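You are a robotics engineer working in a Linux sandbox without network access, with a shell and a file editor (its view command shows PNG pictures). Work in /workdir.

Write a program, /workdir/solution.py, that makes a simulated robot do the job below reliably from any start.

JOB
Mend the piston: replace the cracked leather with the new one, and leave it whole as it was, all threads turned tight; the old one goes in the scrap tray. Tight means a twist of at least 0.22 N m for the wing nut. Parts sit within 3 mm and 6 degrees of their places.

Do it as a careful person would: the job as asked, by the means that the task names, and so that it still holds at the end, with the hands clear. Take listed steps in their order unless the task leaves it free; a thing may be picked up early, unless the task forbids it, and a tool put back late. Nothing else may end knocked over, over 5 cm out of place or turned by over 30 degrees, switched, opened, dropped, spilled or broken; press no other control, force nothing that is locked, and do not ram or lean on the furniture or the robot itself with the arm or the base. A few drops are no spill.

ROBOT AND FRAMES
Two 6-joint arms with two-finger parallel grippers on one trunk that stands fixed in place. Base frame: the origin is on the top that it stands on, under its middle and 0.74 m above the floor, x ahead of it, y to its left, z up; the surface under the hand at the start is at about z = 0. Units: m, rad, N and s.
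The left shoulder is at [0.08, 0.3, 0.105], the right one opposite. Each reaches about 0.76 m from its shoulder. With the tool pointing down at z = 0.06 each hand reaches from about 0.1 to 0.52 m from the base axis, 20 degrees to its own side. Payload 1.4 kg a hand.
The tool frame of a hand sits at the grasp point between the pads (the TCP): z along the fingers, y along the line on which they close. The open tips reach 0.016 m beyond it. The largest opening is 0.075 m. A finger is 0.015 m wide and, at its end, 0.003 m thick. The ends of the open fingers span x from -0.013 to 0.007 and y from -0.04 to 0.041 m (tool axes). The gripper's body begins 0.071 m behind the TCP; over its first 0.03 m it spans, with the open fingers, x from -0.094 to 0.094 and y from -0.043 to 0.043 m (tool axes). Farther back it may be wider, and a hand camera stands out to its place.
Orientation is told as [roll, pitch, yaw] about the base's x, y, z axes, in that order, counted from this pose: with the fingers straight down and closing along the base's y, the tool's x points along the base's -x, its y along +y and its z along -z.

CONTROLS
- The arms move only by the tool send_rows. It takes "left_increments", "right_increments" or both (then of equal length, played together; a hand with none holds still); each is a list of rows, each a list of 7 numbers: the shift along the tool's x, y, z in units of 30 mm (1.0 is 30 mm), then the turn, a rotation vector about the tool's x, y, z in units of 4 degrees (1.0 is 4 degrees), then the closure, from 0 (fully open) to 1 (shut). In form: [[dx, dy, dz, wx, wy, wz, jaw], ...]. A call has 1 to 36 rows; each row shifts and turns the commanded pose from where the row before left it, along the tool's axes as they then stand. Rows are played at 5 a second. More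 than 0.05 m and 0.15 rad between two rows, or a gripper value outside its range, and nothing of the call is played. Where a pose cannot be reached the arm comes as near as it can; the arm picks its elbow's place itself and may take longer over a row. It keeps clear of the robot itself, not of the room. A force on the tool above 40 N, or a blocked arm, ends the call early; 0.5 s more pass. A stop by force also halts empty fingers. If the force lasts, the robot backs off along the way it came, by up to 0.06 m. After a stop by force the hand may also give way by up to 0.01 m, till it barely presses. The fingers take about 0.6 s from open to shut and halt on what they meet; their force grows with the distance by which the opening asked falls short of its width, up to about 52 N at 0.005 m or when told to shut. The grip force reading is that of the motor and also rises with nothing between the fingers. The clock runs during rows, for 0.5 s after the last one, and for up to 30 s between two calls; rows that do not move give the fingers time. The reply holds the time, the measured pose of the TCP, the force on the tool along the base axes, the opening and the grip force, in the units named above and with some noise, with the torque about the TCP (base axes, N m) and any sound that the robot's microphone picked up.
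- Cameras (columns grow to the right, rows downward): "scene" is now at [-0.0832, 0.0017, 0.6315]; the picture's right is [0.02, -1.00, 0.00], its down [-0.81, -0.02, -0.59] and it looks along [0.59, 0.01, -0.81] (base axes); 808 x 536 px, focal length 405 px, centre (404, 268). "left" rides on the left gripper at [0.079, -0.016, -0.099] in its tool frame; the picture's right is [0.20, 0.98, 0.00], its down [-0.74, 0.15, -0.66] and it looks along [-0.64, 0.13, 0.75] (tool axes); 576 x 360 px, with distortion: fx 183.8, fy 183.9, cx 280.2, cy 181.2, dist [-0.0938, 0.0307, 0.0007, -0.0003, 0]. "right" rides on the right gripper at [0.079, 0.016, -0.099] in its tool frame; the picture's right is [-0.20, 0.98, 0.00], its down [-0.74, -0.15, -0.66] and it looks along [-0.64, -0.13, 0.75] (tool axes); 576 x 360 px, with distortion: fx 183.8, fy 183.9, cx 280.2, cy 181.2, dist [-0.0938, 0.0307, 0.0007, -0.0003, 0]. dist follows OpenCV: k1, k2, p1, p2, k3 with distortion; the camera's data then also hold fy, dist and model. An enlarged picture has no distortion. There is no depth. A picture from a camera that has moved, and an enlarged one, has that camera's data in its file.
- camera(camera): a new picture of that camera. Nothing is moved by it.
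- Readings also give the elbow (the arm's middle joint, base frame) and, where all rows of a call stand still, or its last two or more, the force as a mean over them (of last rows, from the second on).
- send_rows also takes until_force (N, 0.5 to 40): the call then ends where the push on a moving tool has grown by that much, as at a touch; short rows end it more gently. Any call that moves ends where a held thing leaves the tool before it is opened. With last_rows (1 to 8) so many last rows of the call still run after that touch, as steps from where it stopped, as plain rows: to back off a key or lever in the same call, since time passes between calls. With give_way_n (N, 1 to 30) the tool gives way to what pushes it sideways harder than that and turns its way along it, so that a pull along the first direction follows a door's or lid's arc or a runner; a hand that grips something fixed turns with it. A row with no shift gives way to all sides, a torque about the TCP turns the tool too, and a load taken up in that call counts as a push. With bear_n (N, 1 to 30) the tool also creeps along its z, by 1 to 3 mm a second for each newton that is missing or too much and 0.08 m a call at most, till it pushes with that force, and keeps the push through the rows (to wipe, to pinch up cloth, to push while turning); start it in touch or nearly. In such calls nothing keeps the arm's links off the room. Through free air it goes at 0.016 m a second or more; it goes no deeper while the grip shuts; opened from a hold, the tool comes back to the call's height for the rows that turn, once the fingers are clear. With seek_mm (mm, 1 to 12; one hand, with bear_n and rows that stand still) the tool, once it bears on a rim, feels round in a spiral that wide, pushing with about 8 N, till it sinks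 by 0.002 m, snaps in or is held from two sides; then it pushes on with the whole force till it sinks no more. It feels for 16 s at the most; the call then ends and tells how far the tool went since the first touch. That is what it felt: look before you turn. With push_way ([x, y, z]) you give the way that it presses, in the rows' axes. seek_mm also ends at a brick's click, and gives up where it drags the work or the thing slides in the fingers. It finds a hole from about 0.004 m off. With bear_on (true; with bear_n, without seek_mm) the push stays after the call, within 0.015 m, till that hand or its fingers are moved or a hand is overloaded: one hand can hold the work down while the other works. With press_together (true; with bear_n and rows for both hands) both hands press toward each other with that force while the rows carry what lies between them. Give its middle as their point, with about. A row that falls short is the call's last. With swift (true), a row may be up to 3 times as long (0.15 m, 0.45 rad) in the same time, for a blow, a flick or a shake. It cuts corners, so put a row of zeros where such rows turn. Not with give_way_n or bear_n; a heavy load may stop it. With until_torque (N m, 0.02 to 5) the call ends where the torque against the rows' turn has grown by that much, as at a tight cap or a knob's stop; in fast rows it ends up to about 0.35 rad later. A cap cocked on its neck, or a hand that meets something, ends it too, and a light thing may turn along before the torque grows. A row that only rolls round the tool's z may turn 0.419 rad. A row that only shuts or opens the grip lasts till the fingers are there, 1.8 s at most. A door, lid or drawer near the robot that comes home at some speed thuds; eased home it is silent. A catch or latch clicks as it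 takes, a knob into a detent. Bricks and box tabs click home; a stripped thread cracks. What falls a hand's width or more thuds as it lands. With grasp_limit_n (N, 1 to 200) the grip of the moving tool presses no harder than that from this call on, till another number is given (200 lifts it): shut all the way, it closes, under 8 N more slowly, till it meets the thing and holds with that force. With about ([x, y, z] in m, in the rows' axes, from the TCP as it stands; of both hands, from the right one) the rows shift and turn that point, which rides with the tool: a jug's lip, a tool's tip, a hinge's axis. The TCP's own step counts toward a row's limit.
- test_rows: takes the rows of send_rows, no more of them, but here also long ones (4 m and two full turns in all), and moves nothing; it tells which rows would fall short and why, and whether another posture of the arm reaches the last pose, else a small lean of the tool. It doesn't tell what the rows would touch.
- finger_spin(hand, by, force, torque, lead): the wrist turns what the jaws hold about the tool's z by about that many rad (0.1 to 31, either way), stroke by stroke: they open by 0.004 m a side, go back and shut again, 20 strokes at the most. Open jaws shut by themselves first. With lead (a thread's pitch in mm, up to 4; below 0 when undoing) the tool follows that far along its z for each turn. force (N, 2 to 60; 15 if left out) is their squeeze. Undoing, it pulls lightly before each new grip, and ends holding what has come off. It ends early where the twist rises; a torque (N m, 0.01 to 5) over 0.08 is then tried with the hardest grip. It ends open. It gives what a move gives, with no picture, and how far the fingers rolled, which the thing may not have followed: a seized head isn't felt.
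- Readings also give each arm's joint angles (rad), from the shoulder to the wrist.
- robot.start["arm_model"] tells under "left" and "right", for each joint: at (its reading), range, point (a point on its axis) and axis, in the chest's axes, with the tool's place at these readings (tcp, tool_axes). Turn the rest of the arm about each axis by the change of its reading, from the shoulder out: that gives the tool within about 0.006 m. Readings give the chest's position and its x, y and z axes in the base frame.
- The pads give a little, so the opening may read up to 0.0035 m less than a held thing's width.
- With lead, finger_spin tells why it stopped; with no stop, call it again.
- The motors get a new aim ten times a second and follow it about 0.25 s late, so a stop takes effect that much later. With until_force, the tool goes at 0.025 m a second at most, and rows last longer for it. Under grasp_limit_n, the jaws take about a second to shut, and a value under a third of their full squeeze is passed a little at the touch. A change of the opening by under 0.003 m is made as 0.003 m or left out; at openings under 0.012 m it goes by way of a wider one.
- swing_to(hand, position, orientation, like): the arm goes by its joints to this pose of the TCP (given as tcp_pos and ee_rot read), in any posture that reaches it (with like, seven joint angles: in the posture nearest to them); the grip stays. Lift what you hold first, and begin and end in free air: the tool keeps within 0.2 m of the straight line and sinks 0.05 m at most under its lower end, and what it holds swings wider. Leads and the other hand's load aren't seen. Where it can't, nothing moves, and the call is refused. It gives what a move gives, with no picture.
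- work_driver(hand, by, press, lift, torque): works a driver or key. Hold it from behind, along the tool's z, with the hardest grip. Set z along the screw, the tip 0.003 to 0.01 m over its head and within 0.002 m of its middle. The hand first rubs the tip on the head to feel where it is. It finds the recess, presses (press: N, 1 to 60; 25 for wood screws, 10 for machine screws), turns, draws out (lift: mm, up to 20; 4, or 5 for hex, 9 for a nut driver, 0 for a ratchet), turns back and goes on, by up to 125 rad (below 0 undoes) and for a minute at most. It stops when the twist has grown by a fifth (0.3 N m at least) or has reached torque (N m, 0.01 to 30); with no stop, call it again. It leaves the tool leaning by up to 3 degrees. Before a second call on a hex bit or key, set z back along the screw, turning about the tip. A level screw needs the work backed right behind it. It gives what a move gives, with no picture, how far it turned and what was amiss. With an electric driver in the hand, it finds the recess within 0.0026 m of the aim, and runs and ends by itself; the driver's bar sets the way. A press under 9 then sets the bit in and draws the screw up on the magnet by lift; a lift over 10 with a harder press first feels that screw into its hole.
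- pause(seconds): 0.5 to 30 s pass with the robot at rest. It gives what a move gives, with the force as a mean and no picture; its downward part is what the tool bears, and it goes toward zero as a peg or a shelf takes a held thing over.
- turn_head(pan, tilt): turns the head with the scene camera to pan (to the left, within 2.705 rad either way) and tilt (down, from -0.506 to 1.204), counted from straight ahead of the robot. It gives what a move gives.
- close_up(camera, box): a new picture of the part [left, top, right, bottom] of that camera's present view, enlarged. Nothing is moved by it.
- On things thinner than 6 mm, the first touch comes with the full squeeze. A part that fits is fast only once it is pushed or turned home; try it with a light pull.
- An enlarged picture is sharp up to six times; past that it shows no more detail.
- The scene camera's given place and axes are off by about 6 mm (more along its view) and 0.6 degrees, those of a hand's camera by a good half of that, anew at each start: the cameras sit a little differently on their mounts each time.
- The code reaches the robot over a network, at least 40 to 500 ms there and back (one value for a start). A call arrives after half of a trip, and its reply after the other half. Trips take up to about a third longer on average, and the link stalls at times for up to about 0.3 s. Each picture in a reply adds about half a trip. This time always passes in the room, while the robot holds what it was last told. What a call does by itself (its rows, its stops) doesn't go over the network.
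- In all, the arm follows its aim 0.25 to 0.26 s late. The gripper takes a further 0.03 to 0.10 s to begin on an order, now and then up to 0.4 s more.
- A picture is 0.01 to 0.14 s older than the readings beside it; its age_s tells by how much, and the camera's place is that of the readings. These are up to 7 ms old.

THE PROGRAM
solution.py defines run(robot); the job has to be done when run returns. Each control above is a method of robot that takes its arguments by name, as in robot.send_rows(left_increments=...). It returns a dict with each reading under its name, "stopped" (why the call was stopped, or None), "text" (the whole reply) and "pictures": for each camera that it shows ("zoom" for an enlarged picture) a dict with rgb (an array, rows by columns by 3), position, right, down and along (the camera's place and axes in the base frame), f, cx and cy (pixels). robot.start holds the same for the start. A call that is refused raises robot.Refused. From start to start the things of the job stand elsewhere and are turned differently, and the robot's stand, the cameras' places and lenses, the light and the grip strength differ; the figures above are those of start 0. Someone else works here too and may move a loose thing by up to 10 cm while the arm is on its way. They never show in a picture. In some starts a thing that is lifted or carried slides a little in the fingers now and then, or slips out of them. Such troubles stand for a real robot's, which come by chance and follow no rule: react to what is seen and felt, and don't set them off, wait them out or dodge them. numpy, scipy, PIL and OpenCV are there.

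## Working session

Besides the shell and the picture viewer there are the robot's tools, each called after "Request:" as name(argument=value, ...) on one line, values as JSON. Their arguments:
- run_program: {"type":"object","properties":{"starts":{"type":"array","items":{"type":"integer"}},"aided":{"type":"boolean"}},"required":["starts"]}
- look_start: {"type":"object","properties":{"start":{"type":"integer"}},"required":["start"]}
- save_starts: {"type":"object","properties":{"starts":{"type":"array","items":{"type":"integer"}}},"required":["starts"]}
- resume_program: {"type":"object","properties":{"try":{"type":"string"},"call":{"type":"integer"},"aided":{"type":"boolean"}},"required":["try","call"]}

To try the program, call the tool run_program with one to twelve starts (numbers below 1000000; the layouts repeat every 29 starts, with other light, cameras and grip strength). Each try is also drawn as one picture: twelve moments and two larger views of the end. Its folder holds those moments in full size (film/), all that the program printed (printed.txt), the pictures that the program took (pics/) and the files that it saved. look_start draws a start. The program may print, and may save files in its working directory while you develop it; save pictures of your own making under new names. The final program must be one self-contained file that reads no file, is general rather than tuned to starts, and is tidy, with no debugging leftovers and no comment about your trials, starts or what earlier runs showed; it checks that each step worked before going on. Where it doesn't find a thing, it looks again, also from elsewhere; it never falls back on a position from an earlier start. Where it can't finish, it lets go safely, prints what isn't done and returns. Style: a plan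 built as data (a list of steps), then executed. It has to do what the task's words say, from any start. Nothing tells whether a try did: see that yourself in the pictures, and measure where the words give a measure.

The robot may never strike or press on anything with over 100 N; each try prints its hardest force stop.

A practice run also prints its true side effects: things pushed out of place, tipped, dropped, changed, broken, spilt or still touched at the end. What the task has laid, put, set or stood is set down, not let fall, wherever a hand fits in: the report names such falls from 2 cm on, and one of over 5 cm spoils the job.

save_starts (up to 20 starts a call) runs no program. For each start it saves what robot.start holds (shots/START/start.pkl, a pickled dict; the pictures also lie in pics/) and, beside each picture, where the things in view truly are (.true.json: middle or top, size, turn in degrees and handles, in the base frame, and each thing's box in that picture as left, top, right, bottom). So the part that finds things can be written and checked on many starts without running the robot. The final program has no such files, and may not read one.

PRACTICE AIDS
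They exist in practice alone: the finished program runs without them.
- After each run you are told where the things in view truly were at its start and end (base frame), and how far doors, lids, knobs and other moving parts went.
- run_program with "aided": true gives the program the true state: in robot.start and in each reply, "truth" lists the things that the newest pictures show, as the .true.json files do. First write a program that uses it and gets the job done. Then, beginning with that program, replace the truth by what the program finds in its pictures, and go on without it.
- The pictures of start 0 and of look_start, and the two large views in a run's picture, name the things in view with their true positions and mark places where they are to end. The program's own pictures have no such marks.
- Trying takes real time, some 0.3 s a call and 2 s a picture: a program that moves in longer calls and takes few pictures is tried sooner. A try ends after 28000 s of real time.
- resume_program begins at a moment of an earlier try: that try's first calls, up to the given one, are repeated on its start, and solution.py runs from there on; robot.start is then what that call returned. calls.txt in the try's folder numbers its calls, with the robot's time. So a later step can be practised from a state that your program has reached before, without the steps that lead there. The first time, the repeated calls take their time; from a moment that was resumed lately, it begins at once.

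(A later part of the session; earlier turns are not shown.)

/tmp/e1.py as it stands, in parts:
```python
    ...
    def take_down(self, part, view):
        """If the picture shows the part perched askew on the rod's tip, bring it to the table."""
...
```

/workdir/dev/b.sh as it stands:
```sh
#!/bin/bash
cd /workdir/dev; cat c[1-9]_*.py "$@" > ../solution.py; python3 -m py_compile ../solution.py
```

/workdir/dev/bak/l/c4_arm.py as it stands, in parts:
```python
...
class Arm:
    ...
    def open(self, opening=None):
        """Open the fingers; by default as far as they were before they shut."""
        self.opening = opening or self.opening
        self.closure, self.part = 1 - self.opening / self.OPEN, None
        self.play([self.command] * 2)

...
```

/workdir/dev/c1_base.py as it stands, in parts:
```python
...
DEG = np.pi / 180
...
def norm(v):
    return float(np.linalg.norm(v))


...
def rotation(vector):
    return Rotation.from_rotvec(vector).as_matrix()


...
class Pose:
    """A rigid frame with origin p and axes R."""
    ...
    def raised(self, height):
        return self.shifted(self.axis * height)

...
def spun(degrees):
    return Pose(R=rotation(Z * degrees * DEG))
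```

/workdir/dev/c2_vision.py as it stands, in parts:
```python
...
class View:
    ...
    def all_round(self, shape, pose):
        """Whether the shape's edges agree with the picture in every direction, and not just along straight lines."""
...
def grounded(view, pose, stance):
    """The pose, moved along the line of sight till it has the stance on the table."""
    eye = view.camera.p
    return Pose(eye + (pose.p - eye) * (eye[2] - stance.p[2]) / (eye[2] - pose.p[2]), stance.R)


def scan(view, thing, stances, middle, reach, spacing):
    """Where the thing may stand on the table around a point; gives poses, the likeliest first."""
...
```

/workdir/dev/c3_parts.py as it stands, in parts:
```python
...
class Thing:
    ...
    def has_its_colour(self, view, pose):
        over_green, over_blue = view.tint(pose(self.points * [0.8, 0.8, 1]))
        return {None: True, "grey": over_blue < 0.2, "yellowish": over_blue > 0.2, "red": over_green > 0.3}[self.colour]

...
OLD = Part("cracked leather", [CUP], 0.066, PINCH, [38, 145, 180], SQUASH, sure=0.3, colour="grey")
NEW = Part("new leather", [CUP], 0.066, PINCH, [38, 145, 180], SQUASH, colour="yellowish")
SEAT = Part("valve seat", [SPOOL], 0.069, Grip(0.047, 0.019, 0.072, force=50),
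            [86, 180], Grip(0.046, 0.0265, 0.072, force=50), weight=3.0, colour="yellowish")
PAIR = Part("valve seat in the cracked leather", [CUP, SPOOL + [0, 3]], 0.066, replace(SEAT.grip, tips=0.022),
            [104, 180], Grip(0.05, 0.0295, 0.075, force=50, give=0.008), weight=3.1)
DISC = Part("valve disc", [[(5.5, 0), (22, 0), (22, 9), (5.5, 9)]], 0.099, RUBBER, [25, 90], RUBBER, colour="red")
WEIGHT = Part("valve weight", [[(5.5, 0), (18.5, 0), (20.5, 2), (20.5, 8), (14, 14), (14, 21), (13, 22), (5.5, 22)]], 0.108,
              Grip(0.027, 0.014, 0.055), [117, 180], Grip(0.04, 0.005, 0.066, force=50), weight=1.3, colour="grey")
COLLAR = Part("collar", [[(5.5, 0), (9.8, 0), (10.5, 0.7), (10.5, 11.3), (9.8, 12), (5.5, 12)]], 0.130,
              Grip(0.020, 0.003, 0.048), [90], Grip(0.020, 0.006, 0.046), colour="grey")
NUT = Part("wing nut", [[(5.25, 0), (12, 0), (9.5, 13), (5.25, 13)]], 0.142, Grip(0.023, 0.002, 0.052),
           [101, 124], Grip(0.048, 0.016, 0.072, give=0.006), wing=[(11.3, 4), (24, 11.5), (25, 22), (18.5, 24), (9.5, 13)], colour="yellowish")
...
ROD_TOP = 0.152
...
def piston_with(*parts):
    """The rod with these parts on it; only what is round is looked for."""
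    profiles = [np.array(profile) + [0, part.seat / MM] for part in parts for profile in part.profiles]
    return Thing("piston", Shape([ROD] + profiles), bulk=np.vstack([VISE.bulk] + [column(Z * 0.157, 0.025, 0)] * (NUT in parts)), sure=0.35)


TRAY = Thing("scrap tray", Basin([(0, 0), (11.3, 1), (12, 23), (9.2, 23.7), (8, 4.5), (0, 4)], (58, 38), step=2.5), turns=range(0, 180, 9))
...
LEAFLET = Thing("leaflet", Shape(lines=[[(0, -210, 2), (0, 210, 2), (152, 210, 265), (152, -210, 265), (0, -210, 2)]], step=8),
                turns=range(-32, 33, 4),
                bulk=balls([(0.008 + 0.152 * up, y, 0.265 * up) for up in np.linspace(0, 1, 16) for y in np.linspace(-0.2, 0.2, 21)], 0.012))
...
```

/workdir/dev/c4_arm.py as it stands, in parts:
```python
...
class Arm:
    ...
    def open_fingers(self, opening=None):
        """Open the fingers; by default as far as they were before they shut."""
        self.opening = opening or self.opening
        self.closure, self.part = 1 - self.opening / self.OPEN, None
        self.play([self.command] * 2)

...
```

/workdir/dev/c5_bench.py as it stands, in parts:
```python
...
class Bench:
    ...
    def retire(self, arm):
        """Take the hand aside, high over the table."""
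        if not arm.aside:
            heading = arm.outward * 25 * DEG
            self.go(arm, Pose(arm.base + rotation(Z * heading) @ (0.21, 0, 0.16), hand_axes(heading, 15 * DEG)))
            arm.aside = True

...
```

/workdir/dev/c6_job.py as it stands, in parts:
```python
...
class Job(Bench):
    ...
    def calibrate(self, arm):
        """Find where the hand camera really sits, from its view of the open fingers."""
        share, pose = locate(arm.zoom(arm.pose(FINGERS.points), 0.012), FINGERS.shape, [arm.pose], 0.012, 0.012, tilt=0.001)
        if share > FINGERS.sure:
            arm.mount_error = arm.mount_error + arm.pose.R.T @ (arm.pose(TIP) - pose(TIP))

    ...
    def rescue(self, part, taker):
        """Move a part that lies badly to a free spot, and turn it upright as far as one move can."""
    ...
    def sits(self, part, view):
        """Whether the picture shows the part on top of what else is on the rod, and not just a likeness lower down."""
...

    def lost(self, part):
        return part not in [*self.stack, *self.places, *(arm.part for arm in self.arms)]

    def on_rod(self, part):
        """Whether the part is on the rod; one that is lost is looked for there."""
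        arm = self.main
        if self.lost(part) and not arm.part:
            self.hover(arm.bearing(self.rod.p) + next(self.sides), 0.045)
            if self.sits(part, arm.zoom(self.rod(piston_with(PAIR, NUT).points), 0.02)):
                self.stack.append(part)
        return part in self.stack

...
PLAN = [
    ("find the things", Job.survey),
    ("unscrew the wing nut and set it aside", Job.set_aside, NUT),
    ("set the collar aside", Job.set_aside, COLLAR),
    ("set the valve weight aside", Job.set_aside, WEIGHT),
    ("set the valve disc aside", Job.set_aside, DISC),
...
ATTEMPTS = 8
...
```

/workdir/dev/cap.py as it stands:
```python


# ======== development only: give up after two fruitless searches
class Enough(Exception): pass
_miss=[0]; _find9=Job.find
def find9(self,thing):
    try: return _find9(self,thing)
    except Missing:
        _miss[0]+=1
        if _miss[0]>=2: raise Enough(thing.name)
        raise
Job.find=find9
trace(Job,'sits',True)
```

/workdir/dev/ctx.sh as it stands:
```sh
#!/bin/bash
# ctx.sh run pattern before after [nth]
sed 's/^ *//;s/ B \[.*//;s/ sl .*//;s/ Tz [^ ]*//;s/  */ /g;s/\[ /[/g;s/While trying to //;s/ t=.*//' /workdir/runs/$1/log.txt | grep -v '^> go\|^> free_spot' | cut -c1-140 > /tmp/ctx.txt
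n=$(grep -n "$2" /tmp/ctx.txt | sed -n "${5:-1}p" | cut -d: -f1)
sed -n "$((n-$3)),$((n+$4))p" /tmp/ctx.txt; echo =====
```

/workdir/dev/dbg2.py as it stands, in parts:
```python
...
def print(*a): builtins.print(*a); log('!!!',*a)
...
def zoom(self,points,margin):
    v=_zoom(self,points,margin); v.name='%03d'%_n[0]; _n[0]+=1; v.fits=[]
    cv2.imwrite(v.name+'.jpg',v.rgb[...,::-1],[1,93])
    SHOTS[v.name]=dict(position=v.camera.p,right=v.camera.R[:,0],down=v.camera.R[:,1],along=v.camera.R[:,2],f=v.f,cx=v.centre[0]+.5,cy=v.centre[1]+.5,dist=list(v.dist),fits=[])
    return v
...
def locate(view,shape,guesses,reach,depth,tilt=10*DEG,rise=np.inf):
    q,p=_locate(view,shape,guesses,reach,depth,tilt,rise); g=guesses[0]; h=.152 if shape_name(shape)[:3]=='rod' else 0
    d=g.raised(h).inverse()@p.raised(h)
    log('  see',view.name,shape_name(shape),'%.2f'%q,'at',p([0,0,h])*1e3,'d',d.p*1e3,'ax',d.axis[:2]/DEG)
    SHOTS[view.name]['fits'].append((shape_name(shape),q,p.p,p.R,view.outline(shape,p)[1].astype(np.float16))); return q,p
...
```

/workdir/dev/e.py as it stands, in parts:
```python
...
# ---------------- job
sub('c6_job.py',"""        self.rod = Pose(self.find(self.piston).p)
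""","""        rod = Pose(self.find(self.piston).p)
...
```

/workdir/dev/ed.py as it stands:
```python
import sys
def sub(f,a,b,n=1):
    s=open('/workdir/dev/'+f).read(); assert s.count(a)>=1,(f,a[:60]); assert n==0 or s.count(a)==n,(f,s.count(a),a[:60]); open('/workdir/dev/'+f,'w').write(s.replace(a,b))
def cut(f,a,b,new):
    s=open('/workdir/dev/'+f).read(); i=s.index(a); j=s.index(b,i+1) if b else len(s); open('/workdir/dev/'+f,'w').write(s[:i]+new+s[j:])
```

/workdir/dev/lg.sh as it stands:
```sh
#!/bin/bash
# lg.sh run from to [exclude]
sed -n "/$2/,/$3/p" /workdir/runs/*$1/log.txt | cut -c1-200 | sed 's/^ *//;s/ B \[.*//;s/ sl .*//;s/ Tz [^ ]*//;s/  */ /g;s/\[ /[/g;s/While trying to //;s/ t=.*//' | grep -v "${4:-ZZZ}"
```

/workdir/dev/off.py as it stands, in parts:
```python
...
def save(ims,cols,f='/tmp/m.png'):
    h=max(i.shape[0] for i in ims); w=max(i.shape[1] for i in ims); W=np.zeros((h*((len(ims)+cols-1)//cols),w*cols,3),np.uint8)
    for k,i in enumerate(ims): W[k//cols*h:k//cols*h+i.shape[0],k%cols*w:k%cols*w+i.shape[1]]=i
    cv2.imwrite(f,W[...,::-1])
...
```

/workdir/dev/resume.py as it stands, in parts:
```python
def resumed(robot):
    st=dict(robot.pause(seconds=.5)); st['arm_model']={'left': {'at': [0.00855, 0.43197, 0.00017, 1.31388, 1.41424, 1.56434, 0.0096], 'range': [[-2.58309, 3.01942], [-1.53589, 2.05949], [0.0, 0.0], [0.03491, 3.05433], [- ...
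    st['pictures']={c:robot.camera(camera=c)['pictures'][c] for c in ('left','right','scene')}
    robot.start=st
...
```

```bash
cd /workdir/dev; cat > /tmp/e5.py <<'EOF'
import sys; sys.path.insert(0,'/workdir/dev')
from ed import *
sub('c6_job.py','''    def lost(self, part):''','''    def take_down(self, part, view):
        """If the picture shows the part hanging askew on the rod's tip, bring it to the table."""
        hook = self.rod.raised(ROD_TOP - 0.005)
        leans = [spun(turn) @ Pose(R=rotation(X * 45 * DEG)) for turn in range(0, 360, 30)]
        share, pose = locate(view, part.shape, [hook @ lean @ stance for lean in leans for stance in part.stances[::2]], 0.012, 0.012)
        if share > 0.65 and norm(pose.p - hook.p) < 0.012 and part.has_its_colour(view, pose) and view.all_round(part.shape, pose):
            self.places[part] = pose
            try:
                self.rescue(part, self.main)
            except Trouble:
                self.places.pop(part, None)
                raise

    def lost(self, part):''')
sub('c6_job.py','''            if self.sits(part, arm.zoom(self.rod(piston_with(PAIR, NUT).points), 0.02)):
                self.stack.append(part)
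''','''            view = arm.zoom(self.rod(piston_with(PAIR, NUT).points), 0.025)
            if self.sits(part, view):
                self.stack.append(part)
            else:
                self.take_down(part, view)
''')
EOF
python3 /tmp/e5.py
cat > h4.py <<'EOF'

_whole=run
def run(robot):
    resumed(robot)
    def setup(job):
        job.main,job.helper=job.arms
        for pose in scan(job.head.whole, LEAFLET, LEAFLET.stances, (0.45, 0), (0.15, 0.42), 0.06)[:1]:
            job.places[LEAFLET] = grounded(job.head.whole, pose, Pose(R=pose.R))
        job.rod=Pose((.289,.144,0.002)); job.stack=[]; job.joined=False
        for t,p in {NEW:(.353,.078),SEAT:(.241,.4),DISC:(.379,.261),WEIGHT:(.203,.027),COLLAR:(.281,.302),NUT:(.163,.128)}.items():
            job.places[t]=Pose((*p,0)); job.hints[t]=np.array([*p,0])
        job.places[TRAY]=Pose((.37,-.1,0),rotation(Z*-90*DEG)); job.hints[OLD]=job.rod.p
        for a in job.arms: a.adrift=True; a.open_fingers(.075); job.retire(a); job.calibrate(a)
    global ATTEMPTS; ATTEMPTS=4
    PLAN[:]=[('setup',setup)]+[PLAN[k] for k in (7,)]+PLAN[-1:]; _whole(robot)
EOF
./b.sh dbg2.py cap.py resume.py h4.py; grep -n "" /workdir/runs/068_start270/calls.txt | sed -n '1,3p'; grep -n "> sits cracked" /workdir/runs/068_start270/log.txt; grep -n "> sits collar\|> find collar" /workdir/runs/067_start287/log.txt | head -2; awk 'NR%12==0' /workdir/runs/068_start270/calls.txt | sed -n '17,26p' | cut -c1-80
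```

```text
1:1 8.1 s close_up
2:2 11.2 s close_up
3:3 12.2 s close_up
350:  > sits cracked leather . t=509/603
377:  > sits cracked leather . t=539/631
594:  > sits cracked leather . t=1242/1590
193:  > find collar t=331/446
500:  > find collar t=797/1099
204 426.9 s close_up
216 439.4 s close_up
228 458.9 s send_rows
240 475.4 s close_up
252 496.8 s send_rows
264 517.1 s close_up
276 535.4 s send_rows
288 574.6 s send_rows
300 651.4 s close_up
312 688.7 s close_up
```

Request:
resume_program(try="068_start270", call=278)

```text
start 270: the program ran to its end; ended at 814 s after 106 calls; force stops 0; side effects: none; picture: runs/069_start270/film.png
truly, at the start (base frame, m): new leather middle [0.353, 0.078, 0.008], turned 41.0 degrees; brass valve seat middle [0.29, 0.15, 0.084], turned -90.0 degrees; red valve disc middle [0.29, 0.15, 0.104], turned -90.0 degrees; iron valve weight middle [0.29, 0.15, 0.119], turned -90.0 degrees; steel collar middle [0.29, 0.15, 0.136], turned -90.0 degrees; wing nut middle [0.29, 0.15, 0.154], turned -90.0 degrees; cracked leather middle [0.29, 0.15, 0.073], turned -90.0 degrees; scrap top [0.37, -0.1, 0.004], turned -90.0 degrees; piston leaflet middle [0.57, 0.152, 0.133], turned -91.0 degrees; scrap tray middle [0.37, -0.1, 0.012], turned -90.0 degrees; seedling pot middle [0.65, -0.44, 0.043], turned 0.0 degrees
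truly, at the end (base frame, m): new leather middle [0.353, 0.078, 0.008], turned 41.0 degrees; brass valve seat middle [0.241, 0.4, 0.015], turned 38.0 degrees; red valve disc middle [0.379, 0.261, 0.005], turned -63.0 degrees; iron valve weight middle [0.203, 0.027, 0.011], turned -119.0 degrees; steel collar middle [0.281, 0.302, 0.006], turned -41.0 degrees; wing nut middle [0.162, 0.125, 0.012], turned 69.0 degrees; cracked leather middle [0.369, -0.098, 0.012], turned 111.0 degrees; scrap top [0.371, -0.099, 0.004], turned -90.0 degrees; scrap tray middle [0.371, -0.099, 0.012], turned -90.0 degrees; piston leaflet middle [0.57, 0.152, 0.133], turned -91.0 degrees; seedling pot middle [0.65, -0.44, 0.043], turned 0.0 degrees
While trying to put the cracked leather in the scrap tray: stopped in row 8 (left hand): the held thing left the tool; the commanded pose is now the measured one.
While trying to put the cracked leather in the scrap tray: the cracked leather slipped from the fingers.
While trying to put the cracked leather in the scrap tray: the cracked leather is not where it was expected.
The piston is mended.
```

```bash
cd /workdir/dev; ./lg.sh 069_start270 "> scrap" END "> go" | cut -c1-110 | head -84
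```

```text
> scrap
mv l 15 P[286 146 215] err [1.5 -0.8 -1.3] 0.8 F [-1.4 1.3 -2. ] gap 74.6
> sits cracked leather .
see 002 rod1 0.63 at [287.6 147.1 155.8] d [-1.4 3.1 1.8] ax [-0.2 1.7]
see 002 rod2 0.37 at [293.7 141.7 126.6] d [4.7 -2.3 -27.4] ax [-0.3 0.2]
see 002 old 0.43 at [291.9 143. 45.7] d [-2.3 1.6 5.2] ax [1.5 -1.4]
< sits False
see 002 old 0.78 at [288.3 146.1 152.5] d [-0.7 4. 1. ] ax [-29.9 48.4]
> rescue cracked leather left
> pick_up left cracked leather . 0.008
mv l 5 P[281 153 235] err [0.3 2.1 -1.2] 1.1 F [0.6 -0.9 1.3] gap 74.6
see 003 old 0.80 at [290.4 147.9 152.4] d [-2.6 0.6 -0.3] ax [6.7 -0.4]
mv l 4 P[282 154 203] err [-2.4 -1.2 0.1] 1.0 F [1.1 -0.2 1.3] gap 74.6
see 004 old 0.72 at [289.2 146.9 152.9] d [1.5 -0. 0.7] ax [-4.6 1.3]
mv l 8 P[281 153 164] err [0.8 0.3 0.3] 0.4 F [1.2 -1.5 1.1] gap 74.6
see 005 old 0.72 at [290.1 148.5 153.1] d [-1.8 0.2 0.5] ax [-0.1 0.1]
shut gap 55.9 7.2
TEXT stopped in row 8 (left hand): the held thing left the tool; the commanded pose is now the measured one
!!! put the cracked leather in the scrap tray: stopped in row 8 (left hand): the held thing left the tool; the
> recover
> scrap
> park left right
> free_spot left right
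< free_spot P[201 -80 14]
!!! put the cracked leather in the scrap tray: the cracked leather slipped from the fingers.
> recover
mv l 2 P[200 -81 63] err [1.5 -5.5 2.2] 1.1 F [0.1 -0.9 0.3] gap 74.9
> scrap
mv l 18 P[286 144 215] err [0.7 -0.5 -1.7] 0.3 F [1. -1.6 2.1] gap 74.9
> sits cracked leather .
see 006 rod1 0.88 at [289.6 148.1 155.3] d [0.6 4.1 1.3] ax [1. 1.3]
see 006 rod2 0.51 at [289.6 147.9 146.1] d [0.6 3.9 -7.9] ax [-1.3 1.1]
see 006 old 0.31 at [291.3 146.1 60.6] d [-0.3 -0.2 0.5] ax [-0.1 -0.8]
< sits False
see 006 old 0.67 at [280.5 139.5 163.7] d [-8.5 7.2 13.6] ax [39.1 30.3]
> find cracked leather
mv l 15 P[250 389 160] err [-0.1 0. 1.6] 0.3 F [2.3 -0.4 1.1] gap 74.9
mv r 17 P[151 -157 140] err [-0.7 1.1 -1.1] 0.7 F [0.2 1.4 1.4] gap 74.9
see 008 old 0.76 at [411.3 15.4 -12.1] d [-26.6 -23.6 -0.5] ax [-0.2 -0.1]
see 009 old 0.69 at [306.6 -64.9 42.1] d [-26.3 -31.3 0.2] ax [1. 2.9]
see 010 old 0.67 at [302.6 -57.4 25. ] d [21.3 -25.8 -1.4] ax [1.5 -1.2]
see 011 old 0.61 at [300.4 -61.6 26.9] d [0.8 -5. 0.5] ax [-2.6 -1.1]
mv r 17 P[250 -389 160] err [-1.2 0.5 0.2] 0.9 F [-0.8 1.2 -2. ] gap 74.9
see 017 old 0.86 at [169.5 168.1 30.9] d [-0. -0.1 0. ] ax [0. 0.2]
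< find P[177 173 15]
> pick_up right cracked leather .
> rescue cracked leather right
> pick_up right cracked leather . 0.008
> pick_up left cracked leather . 0.008
> pick_up right cracked leather . 0.008
> pick_up left cracked leather . 0.008
> pick_up right cracked leather . 0.008
> pick_up left cracked leather . 0.008
> pick_up right cracked leather . 0.008
> pick_up left cracked leather . 0.008
mv l 16 P[198 179 97] err [0.1 -0.3 0. ] 0.4 F [1.4 -0.5 1.9] gap 25.9
see 018 old 0.78 at [163.1 155.7 20.9] d [18.5 13. -2.2] ax [0.7 1.3]
mv l 6 P[181 156 70] err [-1.2 -0.3 -0.4] 0.2 F [0.6 -0.1 1.8] gap 25.9
see 019 old 0.74 at [160.8 154.1 20.2] d [2.8 0.1 -1. ] ax [-2.7 -1.9]
mv l 8 P[183 143 34] err [-0.3 -0.8 0.3] 0.3 F [0. 1. -0.3] gap 25.9
see 020 old 0.19 at [163.6 159.1 15.4] d [-4.5 -5.9 -1.4] ax [0.6 -0.3]
!!! put the cracked leather in the scrap tray: the cracked leather is not where it was expected.
> recover
mv l 4 P[183 143 62] err [-0.2 0. -0.3] 0.3 F [0.4 1.1 -0.4] gap 25.9
> scrap
mv l 13 P[288 147 215] err [1.2 2.2 0.9] 0.4 F [-0.6 -0.9 -1.3] gap 25.9
> sits cracked leather .
see 021 rod1 0.95 at [290.6 146.6 156.1] d [1.6 2.6 2.1] ax [0.8 1. ]
see 021 rod2 0.59 at [292.9 143.1 150.8] d [3.9 -0.9 -3.2] ax [1.8 -0.3]
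see 021 old 0.37 at [290.2 143.3 64.1] d [-0. -0.1 -0.7] ax [-1.3 1. ]
< sits False
see 021 old 0.44 at [295.2 111. 133.8] d [6.2 -34.1 12.6] ax [0.3 -0.3]
> find cracked leather
mv l 17 P[79 193 140] err [0.8 -1.4 -0.3] 0.3 F [1.4 0.3 0.9] gap 25.9
see 023 old 0.44 at [155.1 176.3 11.6] d [-1.1 -0.5 10. ] ax [-3.7 -0.5]
see 024 old 0.34 at [163.4 174.1 -1.9] d [-2.9 -1.5 -5.8] ax [3.1 7.2]
see 025 old 0.41 at [162.1 176.2 3.8] d [3.7 0.2 15. ] ax [3.4 5.3]
see 026 old 0.34 at [158.4 174.8 6.2] d [-0.6 -0.2 0.1] ax [2. 1.2]
see 028 old 0.53 at [166.7 185.8 24.6] d [0.5 -2.6 10.6] ax [1.6 3.2]
see 029 old 0.54 at [166.3 185.5 25.4] d [3.2 -0.8 -0.9] ax [-9. 1.9]
see 030 old 0.51 at [164.9 184.7 28.2] d [-1.2 1. -17.7] ax [-2.5 1.9]
mv l 21 P[250 389 160] err [0.8 -3. -1.5] 0.4 F [2. -0.2 1.6] gap 25.9
see 032 old 0.52 at [167.3 186.4 23.8] d [-0.1 -3.1 17.7] ax [0.6 -7.4]
see 033 old 0.53 at [166.4 185.6 25.1] d [0.3 -3. 13.4] ax [2.1 3.6]
```

```bash
cd /workdir/dev; ./lg.sh 067_start287 survey "> find collar" | grep "< find\|set_down\|see 00[34] vise" ; sed -n 186,193p /workdir/runs/067_start287/log.txt | cut -c1-100; awk '$2>310 && $2<336' /workdir/runs/067_start287/calls.txt
```

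```text
< find P[231 152 0]
see 004 vise 0.79 at [228.1 149.1 4.6] d [-3.1 -3.1 4.4] ax [-0. 0.]
< find P[311 -93 2]
< find P[112 -80 0]
> set_down left P[303 301 12]
 > recover t=329/441
 > set_aside collar t=330/442
  > go left P[238 151 195] t=330/442
     mv l 3 P[238 151 195] err [ 1.6 -0.8 -1. ] 0.2 F [-0.1  1.2 -1.6] Tz -0.02 gap 47.9 sl 0.26 B [
    see 038 rod5 0.78 at [240.2 150.1 154.3] d [0.2 0.8 0.3] ax [ 0.1 -0.2]
    see 039 rod5 0.77 at [240.2 150.2 154.4] d [-0.1  0.1  0.1] ax [-0.   0.1]
    see 039 collar 0.30 at [238.3 150.9 127.5] d [-1.5  0.6 -5. ] ax [ 1.3 -0.6]
  > find collar t=331/446
121 313.8 s send_rows
122 313.8 s close_up
123 316.5 s send_rows
124 316.6 s close_up
125 318.4 s send_rows
126 318.5 s close_up
127 321.3 s send_rows
128 322.2 s send_rows
129 324.6 s send_rows
130 325.6 s send_rows
131 326.5 s send_rows
132 328.7 s send_rows
133 330.1 s send_rows
134 331.4 s send_rows
135 331.5 s close_up
136 332.4 s close_up
```

```bash
cd /workdir/dev; cat > h5.py <<'EOF'

_whole=run
def run(robot):
    resumed(robot)
    def setup(job):
        job.main,job.helper=job.arms
        for pose in scan(job.head.whole, LEAFLET, LEAFLET.stances, (0.45, 0), (0.15, 0.42), 0.06)[:1]:
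            job.places[LEAFLET] = grounded(job.head.whole, pose, Pose(R=pose.R))
        job.rod=Pose((.24,.15,0.002)); job.stack=[PAIR,DISC,WEIGHT]
        for t,p in {NEW:(.112,-.08),NUT:(.303,.301)}.items():
            job.places[t]=Pose((*p,0)); job.hints[t]=np.array([*p,0])
        job.places[TRAY]=Pose((.32,-.1,0),rotation(Z*-90*DEG)); job.hints[COLLAR]=job.rod.p
        for a in job.arms: a.adrift=True; a.open_fingers(.075); job.retire(a); job.calibrate(a)
    global ATTEMPTS; ATTEMPTS=4
    PLAN[:]=[('setup',setup)]+[PLAN[k] for k in (2,3)]+PLAN[-1:]; _whole(robot)
EOF
./b.sh dbg2.py cap.py resume.py h5.py
```

```text
(no output)
```

Request:
resume_program(try="067_start287", call=134)

```text
start 287: the program ran to its end; ended at 439 s after 65 calls; force stops 0; side effects: none; picture: runs/070_start287/film.png
truly, at the start (base frame, m): new leather middle [0.116, -0.086, 0.008], turned 56.0 degrees; brass valve seat middle [0.24, 0.15, 0.084], turned -90.0 degrees; red valve disc middle [0.24, 0.15, 0.104], turned -90.0 degrees; iron valve weight middle [0.24, 0.15, 0.119], turned -90.0 degrees; steel collar middle [0.24, 0.15, 0.136], turned -90.0 degrees; wing nut middle [0.24, 0.15, 0.154], turned -90.0 degrees; cracked leather middle [0.24, 0.15, 0.073], turned -90.0 degrees; scrap top [0.32, -0.1, 0.004], turned -90.0 degrees; piston leaflet middle [0.533, 0.179, 0.133], turned -83.0 degrees; scrap tray middle [0.32, -0.1, 0.012], turned -90.0 degrees; seedling pot middle [0.6, -0.44, 0.043], turned 0.0 degrees
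truly, at the end (base frame, m): new leather middle [0.116, -0.086, 0.008], turned 56.0 degrees; brass valve seat middle [0.24, 0.15, 0.085], turned -90.0 degrees; red valve disc middle [0.24, 0.15, 0.104], turned -90.0 degrees; iron valve weight middle [0.242, 0.403, 0.011], turned 23.0 degrees; steel collar middle [0.159, 0.024, 0.006], turned -179.0 degrees; wing nut middle [0.301, 0.3, 0.012], turned -178.0 degrees; cracked leather middle [0.24, 0.15, 0.074], turned -90.0 degrees; scrap top [0.32, -0.1, 0.004], turned -90.0 degrees; scrap tray middle [0.32, -0.1, 0.012], turned -90.0 degrees; piston leaflet middle [0.533, 0.179, 0.133], turned -83.0 degrees; seedling pot middle [0.6, -0.44, 0.043], turned 0.0 degrees
The piston is mended.
```

```bash
cd /workdir/dev; mkdir -p bak/p; cp c[1-6]_*.py bak/p/; sed -i 's/^class Enough(Exception)/class Enough(BaseException)/' cap.py; cat >> cap.py <<'EOF'
_run9=run
def run(robot):
    try: _run9(robot)
    except Enough as e: print('CAPPED',e)
EOF
./b.sh dbg2.py inj3.py cap.py
```

```text
(no output)
```

Request:
run_program(starts=[275,295,301,304,308,311,315,318])

```text
start 275: the program ran to its end; ended at 1359 s after 712 calls; force stops 0; side effects: none; picture: runs/071_start275/film.png
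truly, at the start (base frame, m): new leather middle [0.132, 0.185, 0.008], turned 47.0 degrees; brass valve seat middle [0.29, 0.15, 0.084], turned -90.0 degrees; red valve disc middle [0.29, 0.15, 0.104], turned -90.0 degrees; iron valve weight middle [0.29, 0.15, 0.119], turned -90.0 degrees; steel collar middle [0.29, 0.15, 0.136], turned -90.0 degrees; wing nut middle [0.29, 0.15, 0.154], turned -90.0 degrees; cracked leather middle [0.29, 0.15, 0.073], turned -90.0 degrees; scrap top [0.228, -0.113, 0.004], turned 69.0 degrees; piston leaflet middle [0.586, 0.305, 0.133], turned -100.0 degrees; scrap tray middle [0.228, -0.113, 0.012], turned 69.0 degrees; seedling pot middle [0.65, -0.44, 0.043], turned 0.0 degrees
truly, at the end (base frame, m): new leather middle [0.29, 0.149, 0.074], turned 22.0 degrees; brass valve seat middle [0.291, 0.15, 0.085], turned -91.0 degrees; red valve disc middle [0.29, 0.15, 0.104], turned 0.0 degrees; iron valve weight middle [0.29, 0.15, 0.119], turned -89.0 degrees; steel collar middle [0.29, 0.149, 0.136], turned -91.0 degrees; wing nut middle [0.29, 0.15, 0.154], turned -96.0 degrees; cracked leather middle [0.229, -0.114, 0.012], turned 40.0 degrees; scrap top [0.228, -0.113, 0.004], turned 69.0 degrees; scrap tray middle [0.228, -0.113, 0.012], turned 69.0 degrees; piston leaflet middle [0.586, 0.305, 0.133], turned -100.0 degrees; seedling pot middle [0.65, -0.44, 0.043], turned 0.0 degrees
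While trying to set the valve disc aside: the valve disc slipped from the fingers.
While trying to pull the cracked leather off the valve seat: the valve seat in the cracked leather slipped from the fingers.
While trying to fit the new leather: the new leather slipped from the fingers.
While trying to fit the valve disc: the valve disc is not seen in the hand.
The piston is mended.

start 295: the program ran to its end; ended at 1255 s after 688 calls; force stops 0; side effects: none; picture: runs/071_start295/film.png
truly, at the start (base frame, m): new leather middle [0.255, 0.073, 0.008], turned 143.0 degrees; brass valve seat middle [0.29, -0.05, 0.084], turned -90.0 degrees; red valve disc middle [0.29, -0.05, 0.104], turned -90.0 degrees; iron valve weight middle [0.29, -0.05, 0.119], turned -90.0 degrees; steel collar middle [0.29, -0.05, 0.136], turned -90.0 degrees; wing nut middle [0.29, -0.05, 0.154], turned -90.0 degrees; cracked leather middle [0.29, -0.05, 0.073], turned -90.0 degrees; scrap top [0.25, -0.314, 0.004], turned -135.0 degrees; scrap tray middle [0.25, -0.314, 0.012], turned -135.0 degrees; piston leaflet middle [0.559, -0.028, 0.133], turned -84.0 degrees; seedling pot middle [0.65, -0.64, 0.043], turned 0.0 degrees
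truly, at the end (base frame, m): new leather middle [0.29, -0.05, 0.074], turned 167.0 degrees; brass valve seat middle [0.29, -0.05, 0.085], turned -2.0 degrees; red valve disc middle [0.29, -0.05, 0.104], turned -94.0 degrees; iron valve weight middle [0.29, -0.05, 0.119], turned -95.0 degrees; steel collar middle [0.29, -0.051, 0.136], turned -107.0 degrees; wing nut middle [0.29, -0.05, 0.154], turned 161.0 degrees; cracked leather middle [0.248, -0.313, 0.012], turned 153.0 degrees; scrap top [0.253, -0.315, 0.004], turned -135.0 degrees; scrap tray middle [0.253, -0.315, 0.012], turned -135.0 degrees
While trying to pull the cracked leather off the valve seat: the valve seat in the cracked leather slipped from the fingers.
The piston is mended.

start 301: the program ran to its end; ended at 2570 s after 1019 calls; force stops 0; side effects: none; picture: runs/071_start301/film.png
truly, at the start (base frame, m): new leather middle [0.318, 0.02, 0.008], turned 89.0 degrees; brass valve seat middle [0.29, 0.15, 0.084], turned -90.0 degrees; red valve disc middle [0.29, 0.15, 0.104], turned -90.0 degrees; iron valve weight middle [0.29, 0.15, 0.119], turned -90.0 degrees; steel collar middle [0.29, 0.15, 0.136], turned -90.0 degrees; wing nut middle [0.29, 0.15, 0.154], turned -90.0 degrees; cracked leather middle [0.29, 0.15, 0.073], turned -90.0 degrees; scrap top [0.37, -0.1, 0.004], turned -90.0 degrees; piston leaflet middle [0.593, 0.223, 0.133], turned -85.0 degrees; scrap tray middle [0.37, -0.1, 0.012], turned -90.0 degrees; seedling pot middle [0.65, -0.44, 0.043], turned 0.0 degrees
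truly, at the end (base frame, m): new leather middle [0.29, 0.15, 0.074], turned 155.0 degrees; brass valve seat middle [0.29, 0.15, 0.085], turned 23.0 degrees; red valve disc middle [0.29, 0.149, 0.104], turned -99.0 degrees; iron valve weight middle [0.29, 0.149, 0.119], turned -92.0 degrees; steel collar middle [0.29, 0.15, 0.136], turned -34.0 degrees; wing nut middle [0.29, 0.15, 0.154], turned -103.0 degrees; cracked leather middle [0.37, -0.122, 0.012], turned 62.0 degrees; scrap top [0.368, -0.121, 0.004], turned -98.0 degrees; scrap tray middle [0.368, -0.121, 0.012], turned -98.0 degrees; piston leaflet middle [0.593, 0.223, 0.133], turned -85.0 degrees; seedling pot middle [0.65, -0.44, 0.043], turned 0.0 degrees
While trying to pull the cracked leather off the valve seat: the valve seat in the cracked leather slipped from the fingers.
While trying to fit the new leather: the new leather slipped from the fingers.
While trying to fit the valve seat: the valve seat is not seen in the hand.
While trying to fit the valve disc: the valve disc is not where it was expected.
While trying to fit the collar: the collar slipped from the fingers.
The piston is mended.

start 304: the program ran to its end; ended at 1513 s after 698 calls; force stops 0; side effects: none; picture: runs/071_start304/film.png
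truly, at the start (base frame, m): new leather middle [0.132, 0.185, 0.008], turned 47.0 degrees; brass valve seat middle [0.29, 0.15, 0.084], turned -90.0 degrees; red valve disc middle [0.29, 0.15, 0.104], turned -90.0 degrees; iron valve weight middle [0.29, 0.15, 0.119], turned -90.0 degrees; steel collar middle [0.29, 0.15, 0.136], turned -90.0 degrees; wing nut middle [0.29, 0.15, 0.154], turned -90.0 degrees; cracked leather middle [0.29, 0.15, 0.073], turned -90.0 degrees; scrap top [0.228, -0.113, 0.004], turned 69.0 degrees; piston leaflet middle [0.586, 0.305, 0.133], turned -100.0 degrees; scrap tray middle [0.228, -0.113, 0.012], turned 69.0 degrees; seedling pot middle [0.65, -0.44, 0.043], turned 0.0 degrees
truly, at the end (base frame, m): 
While trying to set the valve weight aside: the valve weight slipped from the fingers.
While trying to fit the valve disc: the valve disc is not seen in the hand.
While trying to fit the valve weight: the valve weight is not seen in the hand.
The piston is mended.

start 308: the program ran to its end; ended at 1330 s after 751 calls; force stops 0; side effects: none; picture: runs/071_start308/film.png
truly, at the start (base frame, m): new leather middle [0.102, 0.046, 0.008], turned -42.0 degrees; brass valve seat middle [0.29, 0.15, 0.084], turned -90.0 degrees; red valve disc middle [0.29, 0.15, 0.104], turned -90.0 degrees; iron valve weight middle [0.29, 0.15, 0.119], turned -90.0 degrees; steel collar middle [0.29, 0.15, 0.136], turned -90.0 degrees; wing nut middle [0.29, 0.15, 0.154], turned -90.0 degrees; cracked leather middle [0.29, 0.15, 0.073], turned -90.0 degrees; scrap top [0.37, -0.1, 0.004], turned -90.0 degrees; piston leaflet middle [0.497, 0.32, 0.133], turned -100.0 degrees; scrap tray middle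 [0.37, -0.1, 0.012], turned -90.0 degrees; seedling pot middle [0.65, -0.44, 0.043], turned 0.0 degrees
truly, at the end (base frame, m): new leather middle [0.291, 0.15, 0.074], turned 15.0 degrees; brass valve seat middle [0.29, 0.15, 0.085], turned -7.0 degrees; red valve disc middle [0.291, 0.149, 0.104], turned 0.0 degrees; iron valve weight middle [0.291, 0.15, 0.119], turned -89.0 degrees; steel collar middle [0.291, 0.15, 0.136], turned -136.0 degrees; wing nut middle [0.29, 0.15, 0.154], turned -101.0 degrees; cracked leather middle [0.371, -0.098, 0.012], turned -120.0 degrees; scrap top [0.371, -0.099, 0.004], turned -90.0 degrees; piston leaflet middle [0.497, 0.32, 0.133], turned -100.0 degrees; scrap tray middle [0.371, -0.099, 0.012], turned -90.0 degrees; seedling pot middle [0.65, -0.44, 0.043], turned 0.0 degrees
While trying to pull the cracked leather off the valve seat: the valve seat in the cracked leather is not seen in the hand.
While trying to put the cracked leather in the scrap tray: the cracked leather slipped from the fingers.
While trying to put the cracked leather in the scrap tray: the hand met something.
While trying to put the cracked leather in the scrap tray: the hand met something.
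While trying to put the cracked leather in the scrap tray: the hand met something.
While trying to fit the valve seat: the valve seat slipped from the fingers.
The piston is mended.

start 311: the program ran to its end; ended at 1411 s after 761 calls; force stops 1, the hardest at 41 N; side effects: none; picture: runs/071_start311/film.png
truly, at the start (base frame, m): new leather middle [0.337, 0.26, 0.008], turned -95.0 degrees; brass valve seat middle [0.29, 0.15, 0.084], turned -90.0 degrees; red valve disc middle [0.29, 0.15, 0.104], turned -90.0 degrees; iron valve weight middle [0.29, 0.15, 0.119], turned -90.0 degrees; steel collar middle [0.29, 0.15, 0.136], turned -90.0 degrees; wing nut middle [0.29, 0.15, 0.154], turned -90.0 degrees; cracked leather middle [0.29, 0.15, 0.073], turned -90.0 degrees; scrap top [0.37, -0.1, 0.004], turned -90.0 degrees; piston leaflet middle [0.526, 0.266, 0.133], turned -94.0 degrees; scrap tray middle [0.37, -0.1, 0.012], turned -90.0 degrees; seedling pot middle [0.65, -0.44, 0.043], turned 0.0 degrees
truly, at the end (base frame, m): new leather middle [0.29, 0.151, 0.074], turned -148.0 degrees; brass valve seat middle [0.29, 0.15, 0.085], turned -82.0 degrees; red valve disc middle [0.291, 0.15, 0.104], turned -106.0 degrees; iron valve weight middle [0.291, 0.15, 0.119], turned -105.0 degrees; steel collar middle [0.29, 0.149, 0.136], turned -18.0 degrees; wing nut middle [0.29, 0.15, 0.154], turned -108.0 degrees; cracked leather middle [0.376, -0.101, 0.012], turned 160.0 degrees; scrap top [0.371, -0.099, 0.004], turned -90.0 degrees; piston leaflet middle [0.526, 0.266, 0.133], turned -94.0 degrees; scrap tray middle [0.371, -0.099, 0.012], turned -90.0 degrees; seedling pot middle [0.65, -0.44, 0.043],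 turned 0.0 degrees
While trying to set the valve disc aside: the valve disc is not seen in the hand.
While trying to pull the cracked leather off the valve seat: stopped in row 15 (left hand): the force on the tool passed its limit at 41 N (the readings are from after the stop); the commanded pose is now the measured one.
While trying to fit the new leather: the new leather slipped from the fingers.
While trying to fit the valve seat: stopped in row 3 (left hand): the held thing left the tool; the commanded pose is now the measured one.
While trying to fit the valve seat: the valve seat slipped from the fingers.
While trying to start the wing nut on its thread: the wing nut slipped from the fingers.
The piston is mended.

start 315: the program ran to its end; ended at 1868 s after 855 calls; force stops 0; side effects: none; picture: runs/071_start315/film.png
truly, at the start (base frame, m): new leather middle [0.232, 0.008, 0.008], turned -173.0 degrees; brass valve seat middle [0.29, 0.15, 0.084], turned -90.0 degrees; red valve disc middle [0.29, 0.15, 0.104], turned -90.0 degrees; iron valve weight middle [0.29, 0.15, 0.119], turned -90.0 degrees; steel collar middle [0.29, 0.15, 0.136], turned -90.0 degrees; wing nut middle [0.29, 0.15, 0.154], turned -90.0 degrees; cracked leather middle [0.29, 0.15, 0.073], turned -90.0 degrees; scrap top [0.37, -0.1, 0.004], turned -90.0 degrees; piston leaflet middle [0.588, 0.242, 0.133], turned -97.0 degrees; scrap tray middle [0.37, -0.1, 0.012], turned -90.0 degrees; seedling pot middle [0.65, -0.44, 0.043], turned 0.0 degrees
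truly, at the end (base frame, m): new leather middle [0.289, 0.15, 0.074], turned 159.0 degrees; brass valve seat middle [0.29, 0.15, 0.085], turned -126.0 degrees; red valve disc middle [0.29, 0.15, 0.104], turned 0.0 degrees; iron valve weight middle [0.291, 0.15, 0.119], turned -92.0 degrees; steel collar middle [0.291, 0.15, 0.136], turned 0.0 degrees; wing nut middle [0.29, 0.15, 0.154], turned -104.0 degrees; cracked leather middle [0.373, -0.1, 0.012], turned -151.0 degrees; scrap top [0.371, -0.099, 0.004], turned -90.0 degrees; scrap tray middle [0.371, -0.099, 0.012], turned -90.0 degrees; piston leaflet middle [0.589, 0.242, 0.133], turned -97.0 degrees; seedling pot middle [0.65, -0.44, 0.043], turned 0.0 degrees
While trying to unscrew the wing nut and set it aside: the fingers did not close on the part.
While trying to unscrew the wing nut and set it aside: the fingers did not close on the part.
While trying to unscrew the wing nut and set it aside: the fingers did not close on the part.
While trying to set the valve weight aside: the valve weight slipped from the fingers.
While trying to pull the cracked leather off the valve seat: the valve seat in the cracked leather slipped from the fingers.
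While trying to put the cracked leather in the scrap tray: the cracked leather is not where it was expected.
While trying to fit the new leather: the new leather slipped from the fingers.
The piston is mended.

start 318: the program ran to its end; ended at 2262 s after 1110 calls; force stops 1, the hardest at 40 N; side effects: none; picture: runs/071_start318/film.png
truly, at the start (base frame, m): new leather middle [0.151, 0.089, 0.008], turned 153.0 degrees; brass valve seat middle [0.29, 0.15, 0.084], turned -90.0 degrees; red valve disc middle [0.29, 0.15, 0.104], turned -90.0 degrees; iron valve weight middle [0.29, 0.15, 0.119], turned -90.0 degrees; steel collar middle [0.29, 0.15, 0.136], turned -90.0 degrees; wing nut middle [0.29, 0.15, 0.154], turned -90.0 degrees; cracked leather middle [0.29, 0.15, 0.073], turned -90.0 degrees; scrap top [0.37, -0.1, 0.004], turned -90.0 degrees; piston leaflet middle [0.526, 0.202, 0.133], turned -89.0 degrees; scrap tray middle [0.37, -0.1, 0.012], turned -90.0 degrees; seedling pot middle [0.65, -0.44, 0.043], turned 0.0 degrees
truly, at the end (base frame, m): new leather middle [0.291, 0.15, 0.074], turned -122.0 degrees; brass valve seat middle [0.29, 0.15, 0.085], turned 21.0 degrees; red valve disc middle [0.433, 0.143, 0.005], turned -126.0 degrees; iron valve weight middle [0.237, 0.39, 0.011], turned 18.0 degrees; steel collar middle [0.246, 0.006, 0.006], turned -119.0 degrees; wing nut middle [0.299, 0.299, 0.012], turned 176.0 degrees; cracked leather middle [0.37, -0.101, 0.012], turned -170.0 degrees; scrap top [0.371, -0.099, 0.004], turned -90.0 degrees; piston leaflet middle [0.547, 0.205, 0.133], turned -86.0 degrees; scrap tray middle [0.371, -0.099, 0.012], turned -90.0 degrees; seedling pot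 middle [0.65, -0.44, 0.043], turned 0.0 degrees
While trying to set the valve disc aside: the valve disc slipped from the fingers.
While trying to pull the cracked leather off the valve seat: stopped in row 15 (left hand): the force on the tool passed its limit at 40 N (the readings are from after the stop); the commanded pose is now the measured one.
While trying to fit the valve seat: the valve seat slipped from the fingers.
While trying to fit the valve disc: the valve disc cannot be got into the hand.
While trying to fit the valve disc: the valve disc cannot be got into the hand.
While trying to fit the valve disc: the valve disc cannot be got into the hand.
While trying to fit the valve disc: the valve disc is out of reach.
While trying to fit the valve disc: the valve disc is out of reach.
While trying to fit the valve disc: the valve disc is out of reach.
While trying to fit the valve disc: the valve disc is out of reach.
While trying to fit the valve disc: the valve disc is out of reach.
Not done: fit the valve disc; fit the valve weight; fit the collar; start the wing nut on its thread; turn the wing nut tight; take the hands clear.
```

```bash
cd /workdir/dev; grep DROP /workdir/runs/071_start315/log.txt | head -2; ./ctx.sh 071_start315 "did not close" 14 22 | cut -c1-110; python3 -c "
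from PIL import Image
Image.open('/workdir/runs/071_start304/film.png').crop((170,700,450,894)).resize((560,388)).save('/tmp/e.png')"
```

```text
      DROP lift_off valve seat in the cracked leather P[297 151 167]
      DROP enter new leather P[293 152 136]
> grasp_nut 1.92 -1.222 0.1472
mv l 24 P[295 150 162] err [-0.5 -0.1 0.8] 0.4 F [2.1 -0.8 0.9] gap 74.5
see 026 rod7 0.74 at [294.5 150.5 155. ] d [0.1 -0. 0.1] ax [0.1 0. ]
see 026 nut 0.64 at [294.5 150.9 150.6] d [0.1 0.3 0.4] ax [-0.6 0.5]
mv l 1 P[295 150 162] err [0.2 0.9 -0.4] 0.2 F [-0.2 -0.3 0.7] gap 74.5
shut gap 22.7 36.6
< grasp_nut (-1.216,0.1476)
mv l 24 P[290 149 161] err [1.1 3.5 -1.3] 1.0 F [2.5 0.5 1.4] gap 22.5
> grasp_nut 1.92 -1.222 0.1476
mv l 24 P[295 150 162] err [-0.2 -1.2 -0.4] 0.4 F [3.2 -1.2 1.1] gap 75.1
see 027 rod7 0.75 at [294.5 150.3 154.9] d [0. -0.2 -0.1] ax [-0. 0.]
see 027 nut 0.62 at [294.5 150.7 151.2] d [0. 0.3 0.7] ax [0.2 0.1]
mv l 14 P[291 151 162] err [0.8 -0.8 0.4] 0.3 F [2.2 -0.5 1.2] gap 75.1
shut gap 47.7 31.7
!!! unscrew the wing nut and set it aside: the fingers did not close on the part.
> recover
mv l 4 P[290 152 193] err [0.8 0.6 0.7] 0.5 F [-0.9 0. 0.1] gap 74.7
> set_aside wing nut
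> lift_off wing nut
> unscrew
> surround_nut 0.142 [-1221.7 1919.9]
mv l 7 P[292 151 216] err [-2.5 0. -1.3] 0.8 F [1.8 -0.4 1.2] gap 74.7
see 028 rod7 0.76 at [292.5 152.5 153.1] d [-2. 2.1 -1.9] ax [0.2 0.5]
mv l 12 P[293 153 155] err [0.8 -0.3 0.5] 0.3 F [-0.8 0.2 -1. ] gap 74.7
mv l 1 P[293 153 155] err [-0.3 0.5 -0.7] 0.1 F [0.8 -0.4 0.5] gap 74.7
see 029 rod7 0.78 at [292.9 152.8 154.7] d [0.4 0.2 1.6] ax [0.2 -0.3]
see 029 nut 0.88 at [293.5 152.7 149.9] d [0.6 -0.2 5.2] ax [-0.9 0.2]
mv l 15 P[293 153 162] err [1.1 0.3 0.4] 0.6 F [1.5 -0.8 0.9] gap 74.7
see 030 rod7 0.77 at [290.3 149.6 152.8] d [-2.4 -3.2 -2. ] ax [-0.3 0.2]
see 030 nut 0.87 at [290.3 149.6 148.9] d [-0. -0.1 6.1] ax [0.2 -0.1]
mv l 24 P[293 153 163] err [-1.1 -0.3 0.2] 0.1 F [1.2 -1.5 1.3] gap 74.7
see 031 rod7 0.75 at [294.6 150.5 154.8] d [4.3 0.9 1.9] ax [-0. -0.5]
see 031 nut 0.93 at [294.7 150.8 151.2] d [0. 0.3 6.4] ax [-0.3 0.6]
> grasp_nut -1.222 -1.222 0.1484
mv l 1 P[295 150 163] err [-1.3 1.9 -0.3] 0.4 F [-1.2 1. -1.9] gap 74.7
see 032 rod7 0.75 at [294.8 151.3 154.8] d [0.2 0.8 -0.1] ax [0.1 -0. ]
see 032 nut 0.63 at [294.9 151.9 151.4] d [0.1 0.5 0.2] ax [-0.1 -0.1]
=====
```

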